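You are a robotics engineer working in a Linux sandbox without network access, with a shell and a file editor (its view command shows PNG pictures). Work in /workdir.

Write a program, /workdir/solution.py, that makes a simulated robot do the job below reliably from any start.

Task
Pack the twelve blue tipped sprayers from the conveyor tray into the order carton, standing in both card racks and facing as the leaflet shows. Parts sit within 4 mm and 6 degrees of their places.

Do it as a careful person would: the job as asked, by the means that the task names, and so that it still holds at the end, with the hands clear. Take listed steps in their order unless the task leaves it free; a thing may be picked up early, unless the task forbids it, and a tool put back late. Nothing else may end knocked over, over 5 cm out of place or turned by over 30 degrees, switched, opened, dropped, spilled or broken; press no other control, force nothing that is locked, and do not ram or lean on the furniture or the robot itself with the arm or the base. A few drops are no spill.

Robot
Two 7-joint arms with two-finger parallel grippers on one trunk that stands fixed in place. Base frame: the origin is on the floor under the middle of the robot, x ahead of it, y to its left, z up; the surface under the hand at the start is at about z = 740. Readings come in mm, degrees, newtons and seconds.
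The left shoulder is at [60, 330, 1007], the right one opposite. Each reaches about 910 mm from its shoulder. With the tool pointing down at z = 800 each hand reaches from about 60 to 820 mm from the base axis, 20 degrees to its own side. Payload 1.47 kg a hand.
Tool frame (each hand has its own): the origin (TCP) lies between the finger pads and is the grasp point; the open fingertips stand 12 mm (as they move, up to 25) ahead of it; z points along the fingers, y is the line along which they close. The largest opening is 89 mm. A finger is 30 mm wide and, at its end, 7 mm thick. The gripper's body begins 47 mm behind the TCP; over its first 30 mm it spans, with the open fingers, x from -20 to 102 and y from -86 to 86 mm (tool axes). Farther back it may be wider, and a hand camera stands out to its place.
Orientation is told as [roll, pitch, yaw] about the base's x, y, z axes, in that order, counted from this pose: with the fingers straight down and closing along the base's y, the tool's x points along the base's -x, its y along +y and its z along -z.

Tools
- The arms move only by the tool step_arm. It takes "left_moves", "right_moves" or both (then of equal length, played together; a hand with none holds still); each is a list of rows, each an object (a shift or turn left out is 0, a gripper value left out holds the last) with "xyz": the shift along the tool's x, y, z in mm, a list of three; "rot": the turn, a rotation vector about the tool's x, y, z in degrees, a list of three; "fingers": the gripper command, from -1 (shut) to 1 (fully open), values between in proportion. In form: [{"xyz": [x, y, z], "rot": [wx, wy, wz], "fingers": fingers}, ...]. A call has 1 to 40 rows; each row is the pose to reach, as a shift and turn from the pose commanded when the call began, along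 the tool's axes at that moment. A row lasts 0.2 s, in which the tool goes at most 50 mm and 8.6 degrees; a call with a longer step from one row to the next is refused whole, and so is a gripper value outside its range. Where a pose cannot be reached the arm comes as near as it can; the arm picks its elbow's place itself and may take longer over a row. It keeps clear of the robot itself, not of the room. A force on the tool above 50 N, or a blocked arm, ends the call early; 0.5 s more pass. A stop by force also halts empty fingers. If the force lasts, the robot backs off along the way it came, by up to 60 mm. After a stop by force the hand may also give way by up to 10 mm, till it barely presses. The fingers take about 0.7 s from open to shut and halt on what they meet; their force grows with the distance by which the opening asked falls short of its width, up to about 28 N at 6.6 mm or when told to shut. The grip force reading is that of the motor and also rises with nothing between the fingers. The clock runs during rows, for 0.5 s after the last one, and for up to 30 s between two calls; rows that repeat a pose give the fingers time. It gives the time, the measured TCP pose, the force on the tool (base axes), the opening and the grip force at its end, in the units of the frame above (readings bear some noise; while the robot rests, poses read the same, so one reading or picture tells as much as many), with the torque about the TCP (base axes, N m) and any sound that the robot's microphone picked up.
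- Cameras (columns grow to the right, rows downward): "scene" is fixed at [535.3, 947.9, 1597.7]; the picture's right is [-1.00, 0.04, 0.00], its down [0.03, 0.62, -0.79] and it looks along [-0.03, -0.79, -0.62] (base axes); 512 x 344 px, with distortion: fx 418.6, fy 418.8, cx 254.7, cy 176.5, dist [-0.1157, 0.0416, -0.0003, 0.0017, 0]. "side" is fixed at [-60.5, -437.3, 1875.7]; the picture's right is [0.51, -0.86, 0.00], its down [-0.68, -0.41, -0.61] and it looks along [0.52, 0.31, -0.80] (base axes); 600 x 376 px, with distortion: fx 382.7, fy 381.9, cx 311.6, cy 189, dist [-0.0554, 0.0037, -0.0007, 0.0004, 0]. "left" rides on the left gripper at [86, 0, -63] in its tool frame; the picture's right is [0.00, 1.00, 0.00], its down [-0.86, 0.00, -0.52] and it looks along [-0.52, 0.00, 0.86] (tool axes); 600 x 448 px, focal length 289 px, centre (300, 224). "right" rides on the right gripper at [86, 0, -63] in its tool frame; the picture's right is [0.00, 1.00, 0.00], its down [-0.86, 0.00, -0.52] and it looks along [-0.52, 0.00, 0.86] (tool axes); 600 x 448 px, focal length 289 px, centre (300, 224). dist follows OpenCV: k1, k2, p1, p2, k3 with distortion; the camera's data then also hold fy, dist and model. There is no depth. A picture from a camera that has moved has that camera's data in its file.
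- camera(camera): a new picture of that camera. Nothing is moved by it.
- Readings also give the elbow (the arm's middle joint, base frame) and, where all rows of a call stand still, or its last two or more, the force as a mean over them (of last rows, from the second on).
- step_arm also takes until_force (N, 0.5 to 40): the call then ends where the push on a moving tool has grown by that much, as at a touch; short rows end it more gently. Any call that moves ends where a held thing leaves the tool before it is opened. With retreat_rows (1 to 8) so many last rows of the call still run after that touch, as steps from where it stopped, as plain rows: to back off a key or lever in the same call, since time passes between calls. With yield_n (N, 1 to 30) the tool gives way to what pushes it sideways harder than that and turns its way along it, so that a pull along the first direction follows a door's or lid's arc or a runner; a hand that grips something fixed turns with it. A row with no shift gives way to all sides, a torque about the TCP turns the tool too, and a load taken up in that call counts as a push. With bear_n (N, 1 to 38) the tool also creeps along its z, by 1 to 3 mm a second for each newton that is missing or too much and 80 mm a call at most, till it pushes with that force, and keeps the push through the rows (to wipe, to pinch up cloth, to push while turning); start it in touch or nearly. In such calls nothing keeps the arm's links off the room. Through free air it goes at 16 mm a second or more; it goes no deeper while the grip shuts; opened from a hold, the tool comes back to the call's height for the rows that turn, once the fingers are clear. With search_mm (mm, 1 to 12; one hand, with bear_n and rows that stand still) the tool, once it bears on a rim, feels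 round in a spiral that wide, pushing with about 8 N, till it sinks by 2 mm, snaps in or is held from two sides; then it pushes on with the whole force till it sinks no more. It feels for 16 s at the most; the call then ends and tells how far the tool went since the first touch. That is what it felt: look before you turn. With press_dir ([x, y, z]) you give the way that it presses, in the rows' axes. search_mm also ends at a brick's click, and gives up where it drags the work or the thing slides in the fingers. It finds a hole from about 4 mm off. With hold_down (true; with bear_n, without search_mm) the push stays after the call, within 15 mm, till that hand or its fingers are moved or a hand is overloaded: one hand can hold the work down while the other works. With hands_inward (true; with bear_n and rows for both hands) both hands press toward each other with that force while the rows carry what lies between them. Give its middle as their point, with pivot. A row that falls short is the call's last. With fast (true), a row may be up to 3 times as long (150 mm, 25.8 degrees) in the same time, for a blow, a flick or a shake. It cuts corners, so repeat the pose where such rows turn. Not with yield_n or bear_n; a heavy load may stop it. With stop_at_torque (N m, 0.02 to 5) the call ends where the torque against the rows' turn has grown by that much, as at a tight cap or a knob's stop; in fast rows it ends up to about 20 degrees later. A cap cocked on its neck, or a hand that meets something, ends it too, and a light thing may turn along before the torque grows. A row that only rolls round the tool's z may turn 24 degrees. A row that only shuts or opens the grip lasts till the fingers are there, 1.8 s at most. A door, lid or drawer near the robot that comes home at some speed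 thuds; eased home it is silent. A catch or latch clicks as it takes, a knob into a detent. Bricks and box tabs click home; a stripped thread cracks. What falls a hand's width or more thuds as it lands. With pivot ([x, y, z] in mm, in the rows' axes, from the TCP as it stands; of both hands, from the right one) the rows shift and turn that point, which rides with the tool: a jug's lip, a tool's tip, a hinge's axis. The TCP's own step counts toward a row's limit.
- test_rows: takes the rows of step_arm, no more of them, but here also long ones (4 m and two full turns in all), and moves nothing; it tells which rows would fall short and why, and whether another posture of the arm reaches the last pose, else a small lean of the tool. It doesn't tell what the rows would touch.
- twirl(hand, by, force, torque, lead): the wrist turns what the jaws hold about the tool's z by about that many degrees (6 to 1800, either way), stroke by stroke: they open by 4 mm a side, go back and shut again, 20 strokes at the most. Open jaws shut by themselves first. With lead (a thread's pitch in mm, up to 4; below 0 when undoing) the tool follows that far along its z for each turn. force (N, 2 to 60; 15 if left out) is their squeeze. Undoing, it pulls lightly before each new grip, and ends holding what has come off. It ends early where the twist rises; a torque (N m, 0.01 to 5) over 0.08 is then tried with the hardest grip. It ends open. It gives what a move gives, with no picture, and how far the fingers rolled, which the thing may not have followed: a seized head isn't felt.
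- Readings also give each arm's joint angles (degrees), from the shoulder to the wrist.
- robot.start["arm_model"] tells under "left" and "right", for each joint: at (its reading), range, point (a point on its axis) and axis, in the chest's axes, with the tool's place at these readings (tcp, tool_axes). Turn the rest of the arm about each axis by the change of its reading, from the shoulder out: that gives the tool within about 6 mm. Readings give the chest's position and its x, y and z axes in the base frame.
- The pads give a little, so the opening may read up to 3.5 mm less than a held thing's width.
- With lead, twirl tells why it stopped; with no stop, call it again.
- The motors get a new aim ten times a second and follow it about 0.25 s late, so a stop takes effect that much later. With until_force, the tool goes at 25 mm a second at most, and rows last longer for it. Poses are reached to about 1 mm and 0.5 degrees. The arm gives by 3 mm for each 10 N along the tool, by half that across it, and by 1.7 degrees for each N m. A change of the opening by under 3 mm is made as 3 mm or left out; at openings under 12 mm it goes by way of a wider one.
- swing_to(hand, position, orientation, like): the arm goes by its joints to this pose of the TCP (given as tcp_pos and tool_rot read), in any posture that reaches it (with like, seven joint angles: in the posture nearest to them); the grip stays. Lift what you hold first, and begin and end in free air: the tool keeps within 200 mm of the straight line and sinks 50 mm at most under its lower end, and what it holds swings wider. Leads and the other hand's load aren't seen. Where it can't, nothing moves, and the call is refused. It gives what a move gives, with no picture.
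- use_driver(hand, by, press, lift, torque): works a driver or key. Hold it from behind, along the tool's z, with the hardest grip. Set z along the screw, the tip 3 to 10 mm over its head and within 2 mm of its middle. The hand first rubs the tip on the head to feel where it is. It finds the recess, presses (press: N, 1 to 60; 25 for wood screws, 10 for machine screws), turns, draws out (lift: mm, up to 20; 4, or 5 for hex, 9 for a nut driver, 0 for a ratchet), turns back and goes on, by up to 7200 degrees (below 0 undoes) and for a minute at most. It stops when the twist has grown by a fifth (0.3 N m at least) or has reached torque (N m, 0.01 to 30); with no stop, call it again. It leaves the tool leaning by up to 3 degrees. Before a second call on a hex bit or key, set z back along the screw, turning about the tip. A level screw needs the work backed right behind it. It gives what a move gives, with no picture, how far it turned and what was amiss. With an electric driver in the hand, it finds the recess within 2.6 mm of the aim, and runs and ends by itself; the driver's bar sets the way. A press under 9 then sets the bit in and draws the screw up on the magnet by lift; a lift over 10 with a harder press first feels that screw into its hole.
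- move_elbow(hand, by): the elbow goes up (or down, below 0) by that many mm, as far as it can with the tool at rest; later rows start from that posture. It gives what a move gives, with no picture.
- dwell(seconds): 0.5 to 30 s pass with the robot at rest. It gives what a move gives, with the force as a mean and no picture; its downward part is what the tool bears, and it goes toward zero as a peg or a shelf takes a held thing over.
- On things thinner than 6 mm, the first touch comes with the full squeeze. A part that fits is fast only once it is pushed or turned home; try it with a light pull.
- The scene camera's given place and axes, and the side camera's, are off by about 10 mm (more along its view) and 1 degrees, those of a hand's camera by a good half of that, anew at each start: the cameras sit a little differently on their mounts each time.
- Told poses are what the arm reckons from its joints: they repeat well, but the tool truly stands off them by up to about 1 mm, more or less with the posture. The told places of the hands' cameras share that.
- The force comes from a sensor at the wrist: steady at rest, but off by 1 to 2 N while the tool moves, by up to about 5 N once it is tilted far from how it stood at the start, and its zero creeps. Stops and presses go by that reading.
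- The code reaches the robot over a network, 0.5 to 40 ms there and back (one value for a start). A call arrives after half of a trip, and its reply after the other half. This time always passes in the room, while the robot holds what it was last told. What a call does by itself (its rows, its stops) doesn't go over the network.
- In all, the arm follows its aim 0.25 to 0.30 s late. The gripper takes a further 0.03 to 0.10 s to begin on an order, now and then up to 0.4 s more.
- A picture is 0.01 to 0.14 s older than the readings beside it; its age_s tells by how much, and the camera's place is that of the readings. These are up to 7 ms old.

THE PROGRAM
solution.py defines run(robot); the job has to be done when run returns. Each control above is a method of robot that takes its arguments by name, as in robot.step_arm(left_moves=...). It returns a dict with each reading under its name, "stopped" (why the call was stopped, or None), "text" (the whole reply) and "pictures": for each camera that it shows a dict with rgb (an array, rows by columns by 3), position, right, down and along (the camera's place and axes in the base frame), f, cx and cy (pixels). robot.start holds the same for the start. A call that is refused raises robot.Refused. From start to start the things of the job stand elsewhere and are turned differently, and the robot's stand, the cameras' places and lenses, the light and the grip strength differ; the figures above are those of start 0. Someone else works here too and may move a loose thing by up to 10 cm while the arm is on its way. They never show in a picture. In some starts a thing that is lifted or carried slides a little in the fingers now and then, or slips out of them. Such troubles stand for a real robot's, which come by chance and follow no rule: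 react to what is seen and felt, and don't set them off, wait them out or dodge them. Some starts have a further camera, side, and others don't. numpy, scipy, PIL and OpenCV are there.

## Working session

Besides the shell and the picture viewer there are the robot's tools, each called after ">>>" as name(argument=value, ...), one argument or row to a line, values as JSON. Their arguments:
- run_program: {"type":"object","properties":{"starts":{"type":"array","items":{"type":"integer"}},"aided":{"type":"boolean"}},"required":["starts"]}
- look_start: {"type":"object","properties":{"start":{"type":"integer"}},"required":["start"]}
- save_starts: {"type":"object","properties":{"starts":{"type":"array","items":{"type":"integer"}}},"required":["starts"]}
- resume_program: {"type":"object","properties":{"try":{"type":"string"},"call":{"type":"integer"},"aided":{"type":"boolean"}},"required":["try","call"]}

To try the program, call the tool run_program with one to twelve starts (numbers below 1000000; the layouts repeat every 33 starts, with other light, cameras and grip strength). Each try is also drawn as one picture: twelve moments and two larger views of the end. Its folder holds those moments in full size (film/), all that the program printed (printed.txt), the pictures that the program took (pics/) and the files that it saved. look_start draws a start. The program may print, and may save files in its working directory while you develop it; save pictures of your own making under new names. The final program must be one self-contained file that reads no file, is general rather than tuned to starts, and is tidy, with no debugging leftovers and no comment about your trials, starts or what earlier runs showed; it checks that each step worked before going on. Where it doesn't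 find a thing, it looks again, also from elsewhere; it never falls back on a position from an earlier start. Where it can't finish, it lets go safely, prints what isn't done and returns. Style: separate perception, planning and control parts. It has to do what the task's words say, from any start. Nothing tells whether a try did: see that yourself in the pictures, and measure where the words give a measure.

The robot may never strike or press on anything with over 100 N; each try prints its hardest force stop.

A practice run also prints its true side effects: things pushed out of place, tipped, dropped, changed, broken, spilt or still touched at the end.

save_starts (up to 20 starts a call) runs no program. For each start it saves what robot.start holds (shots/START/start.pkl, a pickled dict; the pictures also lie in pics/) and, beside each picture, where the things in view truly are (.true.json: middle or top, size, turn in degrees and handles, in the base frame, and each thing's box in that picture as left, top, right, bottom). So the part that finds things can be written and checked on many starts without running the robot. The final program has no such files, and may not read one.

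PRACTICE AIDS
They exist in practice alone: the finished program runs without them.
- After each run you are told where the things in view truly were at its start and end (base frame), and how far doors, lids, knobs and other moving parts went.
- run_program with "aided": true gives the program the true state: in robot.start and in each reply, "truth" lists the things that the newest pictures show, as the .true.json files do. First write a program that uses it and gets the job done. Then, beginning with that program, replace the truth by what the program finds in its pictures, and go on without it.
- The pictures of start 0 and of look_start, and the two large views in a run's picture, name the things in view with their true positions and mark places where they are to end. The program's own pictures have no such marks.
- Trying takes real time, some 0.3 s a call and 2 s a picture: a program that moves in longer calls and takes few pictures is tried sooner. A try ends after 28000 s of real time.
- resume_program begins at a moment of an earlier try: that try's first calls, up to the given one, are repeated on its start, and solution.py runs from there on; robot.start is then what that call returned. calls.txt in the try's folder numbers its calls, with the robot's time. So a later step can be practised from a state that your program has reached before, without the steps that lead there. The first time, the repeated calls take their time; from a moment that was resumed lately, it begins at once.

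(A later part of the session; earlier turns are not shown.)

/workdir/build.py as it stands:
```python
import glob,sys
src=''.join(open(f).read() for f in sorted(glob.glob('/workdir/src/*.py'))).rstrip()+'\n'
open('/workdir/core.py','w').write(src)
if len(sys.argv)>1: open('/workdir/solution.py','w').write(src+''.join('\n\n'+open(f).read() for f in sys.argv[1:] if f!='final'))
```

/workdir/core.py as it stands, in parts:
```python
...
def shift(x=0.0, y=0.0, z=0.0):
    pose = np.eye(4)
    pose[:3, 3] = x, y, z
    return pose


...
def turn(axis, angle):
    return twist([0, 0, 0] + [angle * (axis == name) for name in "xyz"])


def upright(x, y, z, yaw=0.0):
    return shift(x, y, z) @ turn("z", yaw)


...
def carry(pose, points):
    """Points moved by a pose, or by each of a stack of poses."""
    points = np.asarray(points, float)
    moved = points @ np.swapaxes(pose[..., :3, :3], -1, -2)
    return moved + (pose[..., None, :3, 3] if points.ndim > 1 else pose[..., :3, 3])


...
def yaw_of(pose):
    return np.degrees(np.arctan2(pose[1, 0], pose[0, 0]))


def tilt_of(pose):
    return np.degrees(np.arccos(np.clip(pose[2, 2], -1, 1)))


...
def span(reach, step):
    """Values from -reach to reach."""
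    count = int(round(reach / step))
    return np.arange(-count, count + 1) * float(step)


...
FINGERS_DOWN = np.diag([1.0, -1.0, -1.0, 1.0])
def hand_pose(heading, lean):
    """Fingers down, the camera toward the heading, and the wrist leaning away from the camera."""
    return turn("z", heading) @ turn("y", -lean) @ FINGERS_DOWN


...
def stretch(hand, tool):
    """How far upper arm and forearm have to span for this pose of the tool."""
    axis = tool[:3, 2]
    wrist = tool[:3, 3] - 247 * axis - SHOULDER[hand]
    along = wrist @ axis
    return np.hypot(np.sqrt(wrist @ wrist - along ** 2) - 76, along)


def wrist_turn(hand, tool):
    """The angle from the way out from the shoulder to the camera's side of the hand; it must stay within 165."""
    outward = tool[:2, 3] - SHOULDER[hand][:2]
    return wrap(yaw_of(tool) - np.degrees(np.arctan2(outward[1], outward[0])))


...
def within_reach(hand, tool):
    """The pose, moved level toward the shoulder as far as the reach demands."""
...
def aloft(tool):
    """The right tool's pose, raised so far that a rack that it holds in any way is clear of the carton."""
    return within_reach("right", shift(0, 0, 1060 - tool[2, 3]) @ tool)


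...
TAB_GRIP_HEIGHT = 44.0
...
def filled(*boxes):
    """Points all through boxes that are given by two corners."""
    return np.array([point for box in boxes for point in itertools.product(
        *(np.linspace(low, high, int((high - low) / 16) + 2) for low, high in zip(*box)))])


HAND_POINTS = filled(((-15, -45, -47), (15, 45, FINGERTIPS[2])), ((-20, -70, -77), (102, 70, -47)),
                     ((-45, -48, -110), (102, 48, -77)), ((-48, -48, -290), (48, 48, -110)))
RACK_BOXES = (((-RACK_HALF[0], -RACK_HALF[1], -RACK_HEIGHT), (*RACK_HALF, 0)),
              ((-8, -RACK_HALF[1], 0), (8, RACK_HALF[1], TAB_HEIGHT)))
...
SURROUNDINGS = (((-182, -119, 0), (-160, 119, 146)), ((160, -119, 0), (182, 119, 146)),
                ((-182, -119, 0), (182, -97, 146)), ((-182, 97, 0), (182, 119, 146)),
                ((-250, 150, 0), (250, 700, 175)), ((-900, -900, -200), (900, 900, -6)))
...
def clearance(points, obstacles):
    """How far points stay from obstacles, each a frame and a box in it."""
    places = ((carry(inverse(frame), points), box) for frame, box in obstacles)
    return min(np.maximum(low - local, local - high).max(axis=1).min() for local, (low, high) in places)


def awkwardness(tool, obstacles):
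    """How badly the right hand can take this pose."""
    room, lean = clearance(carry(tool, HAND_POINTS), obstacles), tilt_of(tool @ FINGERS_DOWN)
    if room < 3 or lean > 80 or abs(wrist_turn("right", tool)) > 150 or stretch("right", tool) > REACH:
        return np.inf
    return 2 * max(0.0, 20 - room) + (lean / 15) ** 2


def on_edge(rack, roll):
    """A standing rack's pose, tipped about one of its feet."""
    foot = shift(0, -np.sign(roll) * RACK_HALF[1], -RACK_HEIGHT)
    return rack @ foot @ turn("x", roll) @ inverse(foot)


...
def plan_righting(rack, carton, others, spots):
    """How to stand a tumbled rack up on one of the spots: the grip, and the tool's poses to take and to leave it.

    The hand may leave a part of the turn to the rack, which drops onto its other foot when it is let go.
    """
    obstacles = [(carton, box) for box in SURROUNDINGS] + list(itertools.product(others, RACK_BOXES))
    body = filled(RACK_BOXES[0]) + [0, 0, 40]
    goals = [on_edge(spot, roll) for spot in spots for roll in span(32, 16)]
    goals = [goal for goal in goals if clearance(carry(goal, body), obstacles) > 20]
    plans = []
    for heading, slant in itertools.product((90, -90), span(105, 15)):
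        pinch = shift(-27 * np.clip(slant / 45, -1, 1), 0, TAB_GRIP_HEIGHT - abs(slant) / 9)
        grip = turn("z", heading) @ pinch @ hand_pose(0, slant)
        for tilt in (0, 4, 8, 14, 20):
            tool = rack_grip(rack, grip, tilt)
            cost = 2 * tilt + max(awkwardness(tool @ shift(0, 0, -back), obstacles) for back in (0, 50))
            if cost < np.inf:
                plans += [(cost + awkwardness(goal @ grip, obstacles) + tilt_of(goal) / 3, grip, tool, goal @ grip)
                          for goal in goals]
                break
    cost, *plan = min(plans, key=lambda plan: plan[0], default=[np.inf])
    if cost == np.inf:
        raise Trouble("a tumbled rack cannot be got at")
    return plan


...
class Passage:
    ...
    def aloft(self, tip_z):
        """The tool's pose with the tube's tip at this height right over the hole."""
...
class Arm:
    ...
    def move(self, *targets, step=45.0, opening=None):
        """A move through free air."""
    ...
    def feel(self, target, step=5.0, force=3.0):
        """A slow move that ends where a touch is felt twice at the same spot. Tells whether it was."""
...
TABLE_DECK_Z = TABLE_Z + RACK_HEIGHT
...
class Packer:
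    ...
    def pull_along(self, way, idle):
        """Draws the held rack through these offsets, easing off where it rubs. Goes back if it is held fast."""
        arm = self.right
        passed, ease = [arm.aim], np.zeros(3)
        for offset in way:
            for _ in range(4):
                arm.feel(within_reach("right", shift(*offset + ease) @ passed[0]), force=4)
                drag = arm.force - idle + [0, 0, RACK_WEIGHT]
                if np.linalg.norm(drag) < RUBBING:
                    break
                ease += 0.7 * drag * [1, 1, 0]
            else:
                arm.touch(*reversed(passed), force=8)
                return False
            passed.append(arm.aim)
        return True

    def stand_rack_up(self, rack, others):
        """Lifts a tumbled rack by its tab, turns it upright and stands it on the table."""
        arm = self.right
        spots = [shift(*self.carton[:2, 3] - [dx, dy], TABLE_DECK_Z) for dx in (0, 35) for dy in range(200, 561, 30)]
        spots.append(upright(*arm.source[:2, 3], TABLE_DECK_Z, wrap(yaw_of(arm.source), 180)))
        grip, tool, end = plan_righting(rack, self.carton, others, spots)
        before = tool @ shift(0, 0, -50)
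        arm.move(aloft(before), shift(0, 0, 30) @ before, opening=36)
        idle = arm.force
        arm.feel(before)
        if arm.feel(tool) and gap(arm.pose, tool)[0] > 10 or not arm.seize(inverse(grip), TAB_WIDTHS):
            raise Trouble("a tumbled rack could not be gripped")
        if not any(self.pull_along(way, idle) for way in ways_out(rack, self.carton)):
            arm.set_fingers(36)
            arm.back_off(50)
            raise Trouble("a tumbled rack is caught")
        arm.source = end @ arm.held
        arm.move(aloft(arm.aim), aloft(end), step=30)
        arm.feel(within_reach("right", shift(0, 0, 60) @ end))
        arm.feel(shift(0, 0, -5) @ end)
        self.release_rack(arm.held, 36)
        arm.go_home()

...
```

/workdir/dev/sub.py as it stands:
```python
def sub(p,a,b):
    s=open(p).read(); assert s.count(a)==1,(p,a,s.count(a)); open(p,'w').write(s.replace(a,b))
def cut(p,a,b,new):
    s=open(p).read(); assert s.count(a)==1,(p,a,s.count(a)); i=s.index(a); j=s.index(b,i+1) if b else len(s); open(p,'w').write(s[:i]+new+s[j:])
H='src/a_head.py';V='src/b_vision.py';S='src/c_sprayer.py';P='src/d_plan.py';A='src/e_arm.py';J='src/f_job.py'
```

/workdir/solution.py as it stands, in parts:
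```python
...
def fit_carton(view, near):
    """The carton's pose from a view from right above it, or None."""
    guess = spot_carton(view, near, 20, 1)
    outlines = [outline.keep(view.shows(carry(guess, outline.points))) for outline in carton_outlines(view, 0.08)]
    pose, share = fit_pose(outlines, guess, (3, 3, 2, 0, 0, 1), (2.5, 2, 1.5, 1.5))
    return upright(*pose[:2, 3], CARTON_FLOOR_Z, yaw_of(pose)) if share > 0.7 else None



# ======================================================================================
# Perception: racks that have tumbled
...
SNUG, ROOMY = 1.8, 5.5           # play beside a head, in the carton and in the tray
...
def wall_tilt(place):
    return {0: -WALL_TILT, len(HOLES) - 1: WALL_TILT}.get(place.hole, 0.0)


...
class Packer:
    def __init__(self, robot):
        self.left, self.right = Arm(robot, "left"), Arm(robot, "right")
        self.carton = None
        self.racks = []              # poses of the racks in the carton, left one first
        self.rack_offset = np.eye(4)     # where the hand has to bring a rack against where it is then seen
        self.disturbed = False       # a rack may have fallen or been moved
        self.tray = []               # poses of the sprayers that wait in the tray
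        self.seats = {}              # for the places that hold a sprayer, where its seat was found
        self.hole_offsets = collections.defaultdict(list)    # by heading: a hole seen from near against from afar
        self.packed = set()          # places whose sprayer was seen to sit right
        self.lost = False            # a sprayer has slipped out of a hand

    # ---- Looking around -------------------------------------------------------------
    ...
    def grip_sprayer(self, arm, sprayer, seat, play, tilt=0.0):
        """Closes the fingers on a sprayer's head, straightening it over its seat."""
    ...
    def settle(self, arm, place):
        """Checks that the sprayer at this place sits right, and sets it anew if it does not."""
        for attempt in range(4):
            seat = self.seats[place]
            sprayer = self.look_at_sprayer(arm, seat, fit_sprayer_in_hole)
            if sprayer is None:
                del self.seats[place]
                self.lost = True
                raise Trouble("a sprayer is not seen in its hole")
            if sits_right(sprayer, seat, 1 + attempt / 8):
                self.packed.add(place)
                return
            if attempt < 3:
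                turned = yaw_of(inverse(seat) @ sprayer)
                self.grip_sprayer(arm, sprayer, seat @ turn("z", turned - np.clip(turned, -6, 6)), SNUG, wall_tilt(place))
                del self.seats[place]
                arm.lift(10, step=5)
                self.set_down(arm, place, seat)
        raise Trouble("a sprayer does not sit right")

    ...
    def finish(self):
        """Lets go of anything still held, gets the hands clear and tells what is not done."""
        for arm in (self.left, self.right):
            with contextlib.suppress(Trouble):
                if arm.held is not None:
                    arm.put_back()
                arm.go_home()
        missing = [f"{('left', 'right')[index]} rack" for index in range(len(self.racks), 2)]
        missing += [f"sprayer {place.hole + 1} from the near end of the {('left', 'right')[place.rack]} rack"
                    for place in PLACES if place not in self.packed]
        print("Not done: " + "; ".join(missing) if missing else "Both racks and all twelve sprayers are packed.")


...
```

```bash
cd /workdir && cat > /tmp/e.py <<'EOF'
import sys; sys.path.insert(0,'dev')
from sub import *
sub(J,'''arm.feel(within_reach("right", shift(*offset + ease) @ passed[0]), force=4)''','''arm.feel(shift(*offset + ease) @ passed[0], force=4)''')
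sub(J,'''        arm.move(aloft(arm.aim), aloft(end), step=30)
''','''        arm.move(aloft(arm.aim), step=30)
        arm.move(aloft(end), step=30)
''')
sub(P,'''    goals = [on_edge(spot, roll) for spot in spots for roll in span(32, 16)]
''','''    goals = [on_edge(spot @ turn("z", yaw), roll) for spot in spots for yaw in (0, 180) for roll in span(32, 16)]
''')
sub(P,'''plans += [(cost + awkwardness(goal @ grip, obstacles) + tilt_of(goal) / 3, grip, tool, goal @ grip)
                          for goal in goals]''','''plans += [(cost + awkwardness(goal @ grip, obstacles) + tilt_of(goal) / 3 + abs(yaw_of(goal)) / 20,
                           grip, tool, goal @ grip) for goal in goals]''')
EOF
python /tmp/e.py && python build.py && cat > /tmp/t.py <<'EOF'
import sys,time; sys.path[:0]=['.']
from core import *
np.set_printoptions(precision=1,suppress=True)
def pose(x,y,z,a,b,c):
    p=shift(x,y,z); p[:3,:3]=Rotation.from_euler('xyz',[a,b,c],degrees=True).as_matrix(); return p
def P6(p):
    e = Rotation.from_matrix(p[:3, :3]).as_euler('xyz', degrees=True)
    return '[%.1f %.1f %.1f | %.1f %.1f %.1f]' % (*p[:3, 3], *e)
carton=shift(585.5,-200,746)
spots = [shift(*carton[:2, 3] - [dx, dy], TABLE_DECK_Z) for dx in (0, 35) for dy in range(200, 561, 30)]
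spots.append(upright(609,-454,814,15))
t=time.time()
try:
    r=plan_righting(pose(587,-194.8,793.4,-98.2,.2,-3.9),carton,[pose(572.3,-648.6,815,1.2,0,9.2)],spots)
    print([P6(p@FINGERS_DOWN) for p in r], wrist_turn('right',r[1]), wrist_turn('right',r[2]))
except Trouble as e: print(e)
print(time.time()-t)
EOF
python /tmp/t.py
```

```text
a tumbled rack cannot be got at
0.41275906562805176
```

```bash
cd /workdir && cat >> /tmp/t.py <<'EOF'
rack=pose(587,-194.8,793.4,-98.2,.2,-3.9)
others=[pose(572.3,-648.6,815,1.2,0,9.2)]
obstacles = [(carton, box) for box in SURROUNDINGS] + list(itertools.product(others, RACK_BOXES))
for heading, slant in itertools.product((90, -90), span(105, 15)):
    pinch = shift(-27 * np.clip(slant / 45, -1, 1), 0, TAB_GRIP_HEIGHT - abs(slant) / 9)
    grip = turn("z", heading) @ pinch @ hand_pose(0, slant)
    tool=rack@grip
    if tilt_of(tool@FINGERS_DOWN)<50: print(heading,slant,P6(tool@FINGERS_DOWN),[round(clearance(carry(tool@shift(0,0,-b), HAND_POINTS), obstacles),1) for b in (0,50)],round(wrist_turn('right',tool)),round(stretch('right',tool)), min(awkwardness(on_edge(s@turn('z',y),r)@grip,obstacles) for s in spots for y in (0,180) for r in span(32,16)))
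body = filled(RACK_BOXES[0]) + [0, 0, 40]
print([(s[:2,3].round().tolist(), round(clearance(carry(s, body), obstacles))) for s in spots])
EOF
python /tmp/t.py
```

```text
a tumbled rack cannot be got at
0.41083455085754395
90 60.0 [589.8 -154.1 814.8 | 0.3 38.2 86.3] [np.float64(-47.0), np.float64(-60.8)] 68 563 3.484444444444444
90 75.0 [589.7 -155.7 815.0 | 0.2 23.2 86.2] [np.float64(-34.3), np.float64(-36.6)] 68 530 8.217777777777778
90 90.0 [589.6 -157.4 815.3 | 0.2 8.2 86.1] [np.float64(-11.3), np.float64(-11.9)] 68 499 14.951111111111114
90 105.0 [589.5 -159.0 815.5 | 0.2 -6.8 86.1] [np.float64(-10.8), np.float64(14.7)] 68 474 23.68444444444446
-90 -105.0 [589.5 -159.0 815.5 | -0.2 6.8 -93.9] [np.float64(17.3), np.float64(20.7)] -112 474 23.68444444444446
-90 -90.0 [589.6 -157.4 815.3 | -0.2 -8.2 -93.9] [np.float64(-4.3), np.float64(16.7)] -112 499 14.951111111111114
-90 -75.0 [589.7 -155.7 815.0 | -0.2 -23.2 -93.8] [np.float64(-8.6), np.float64(3.5)] -112 530 8.217777777777778
-90 -60.0 [589.8 -154.1 814.8 | -0.3 -38.2 -93.7] [np.float64(-23.2), np.float64(-19.6)] -112 563 3.484444444444444
[([586.0, -400.0], 34), ([586.0, -430.0], 40), ([586.0, -460.0], 40), ([586.0, -490.0], 35), ([586.0, -520.0], 8), ([586.0, -550.0], -17), ([586.0, -580.0], -35), ([586.0, -610.0], -35), ([586.0, -640.0], -35), ([586.0, -670.0], -35), ([586.0, -700.0], -35), ([586.0, -730.0], -30), ([586.0, -760.0], -5), ([550.0, -400.0], 34), ([550.0, -430.0], 40), ([550.0, -460.0], 40), ([550.0, -490.0], 40), ([550.0, -520.0], 11), ([550.0, -550.0], -16), ([550.0, -580.0], -35), ([550.0, -610.0], -35), ([550.0, -640.0], -35), ([550.0, -670.0], -35), ([550.0, -700.0], -35), ([550.0, -730.0], -31), ([550.0, -760.0], -4), ([609.0, -454.0], 40)]
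```

```bash
cd /workdir && cat > /tmp/e.py <<'EOF'
import sys; sys.path.insert(0,'dev')
from sub import *
sub(J,'''        arm.move(aloft(arm.aim), step=30)
        arm.move(aloft(end), step=30)
''','''        arm.move(aloft(arm.aim), aloft(end), step=30)
''')
sub(P,'''    goals = [on_edge(spot @ turn("z", yaw), roll) for spot in spots for yaw in (0, 180) for roll in span(32, 16)]
''','''    goals = [on_edge(spot, roll) for spot in spots for roll in span(32, 16)]
''')
sub(P,'''plans += [(cost + awkwardness(goal @ grip, obstacles) + tilt_of(goal) / 3 + abs(yaw_of(goal)) / 20,
                           grip, tool, goal @ grip) for goal in goals]''','''plans += [(cost + awkwardness(goal @ grip, obstacles) + tilt_of(goal) / 3, grip, tool, goal @ grip)
                          for goal in goals]''')
sub(J,'''        self.lost = False            # a sprayer has slipped out of a hand
''','')
sub(J,'''                self.lost = True
''','')
sub(J,'''        missing = [f"{('left', 'right')[index]} rack" for index in range(len(self.racks), 2)]
        missing += [f"sprayer {place.hole + 1} from the near end of the {('left', 'right')[place.rack]} rack"
                    for place in PLACES if place not in self.packed]
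''','''        missing = []
        for index, side in enumerate(("left", "right")):
            holes = sorted(place.hole + 1 for place in PLACES if place.rack == index and place not in self.packed)
            if index >= len(self.racks):
                missing.append(f"the {side} rack and its sprayers")
            elif holes:
                missing.append(f"the sprayers in holes {holes} of the {side} rack, counted from its near end")
''')
sub(J,'''                self.grip_sprayer(arm, sprayer, seat @ turn("z", turned - np.clip(turned, -6, 6)), SNUG, wall_tilt(place))
''','''                partway = seat @ turn("z", turned - np.clip(turned, -6, 6))
                self.grip_sprayer(arm, sprayer, partway, SNUG, wall_tilt(place))
''')
sub(V,''' if share > 0.7 else None



# ====''',''' if share > 0.7 else None


# ====''')
EOF
python /tmp/e.py && python build.py final && awk 'length>120{print FILENAME": "FNR": "length}' src/*.py; python - <<'EOF'
import re
s=open('/workdir/solution.py').read()
for m in re.finditer(r'\n*# =+\n# [A-Z].*',s): print(repr(m.group(0)[:4]), m.group(0).strip().split('\n')[1])
EOF
python -m pyflakes solution.py 2>&1 | head
```

```text
'\n\n# ' # Shapes of the things and of the robot
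'\n\n\n#' # Geometry
'\n\n\n#' # Perception: pictures and outlines
'\n\n\n#' # Perception: racks, carton and the cameras' mounts
'\n\n\n#' # Perception: racks that have tumbled
'\n\n\n#' # Perception: sprayers
'\n\n\n#' # Planning
'\n\n\n#' # Control
'\n\n\n#' # The job
python3.13: No module named pyflakes
```

```bash
cd /workdir && python build.py dev/hook.py && rm -rf src_034 && cp -r src src_034 && ls dev; tail -1 runs/022_start14/pictruth.jsonl | cut -c1-1500
```

```text
align.py
ba.py
ba2.py
base.py
cartons.py
crop.py
data.py
draw.py
exp_aim.py
final_err.py
geo.py
hand_ba.py
holes.py
hook.py
kin.py
model_ba.py
oracle_run.py
reach.py
rect.py
s.sh
short.py
stat_run.py
stats.py
stray.py
sub.py
t_any.py
t_carton.py
t_carton2.py
t_hand.py
t_hand2.py
t_held.py
t_mount.py
t_mount2.py
t_near.py
t_near2.py
t_right.py
t_rim.py
t_rim2.py
t_show.py
t_stray.py
t_tool.py
t_tool2.py
x_drop.py
x_drop2.py
x_finger.py
x_resume.py
{"n": 485, "hand": "right", "tag": ["look", "look_from", "views_into_carton", "measure_sprayers"], "op": 42.1, "mount": [[0.9999534929191527, 0.0010856598131719227, -0.00958297143667271, -1.7695132446796569], [-0.0010921571583383813, 0.999999177264557, -0.0006728023117471178, 0.18980878154664524], [0.009582233117990386, 0.0006832371325283337, 0.9999538559331091, -10.495115387286365], [0.0, 0.0, 0.0, 1.0]], "truth": [{"name": "card rack", "centre": [685.0, -2.0, 815.0], "size": [94.0, 316.0, 138.0], "yaw": -90.0, "tilt": 0, "foot_top_z": [746.0, 884.0]}, {"name": "blue tipped short sprayer", "centre": [814.0, -99.0, 816.0], "size": [76.0, 31.0, 125.0], "yaw": 90.0, "tilt": 0, "foot_top_z": [754.0, 879.0]}, {"name": "blue tipped short sprayer", "centre": [719.0, -2.0, 816.0], "size": [76.0, 31.0, 125.0], "yaw": 90.0, "tilt": 0, "foot_top_z": [754.0, 879.0]},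 {"name": "blue tipped short sprayer", "centre": [600.0, -98.0, 816.0], "size": [76.0, 31.0, 125.0], "yaw": -91.0, "tilt": 0, "foot_top_z": [754.0, 879.0]}, {"name": "blue tipped short sprayer", "centre": [554.0, 0.0, 816.0], "size": [76.0, 31.0, 125.0], "yaw": -90.0, "tilt": 0, "foot_top_z": [754.0, 879.0]}, {"name": "blue tipped short sprayer", "centre": [765.0, -99.0, 816.0], "size": [76.0, 31.0, 125.0], "yaw": 90.0, "tilt": 0, "foot_top_z": [754.0, 879.0]}, {"name": "blue tipped short sprayer", "centre": [649.0, -99.0, 816.0], "size": [76.0, 31.0, 125.0], "yaw": -90.0, "tilt": 0, "foot_top_z": [754.0, 879.0]}, {"name": "
```

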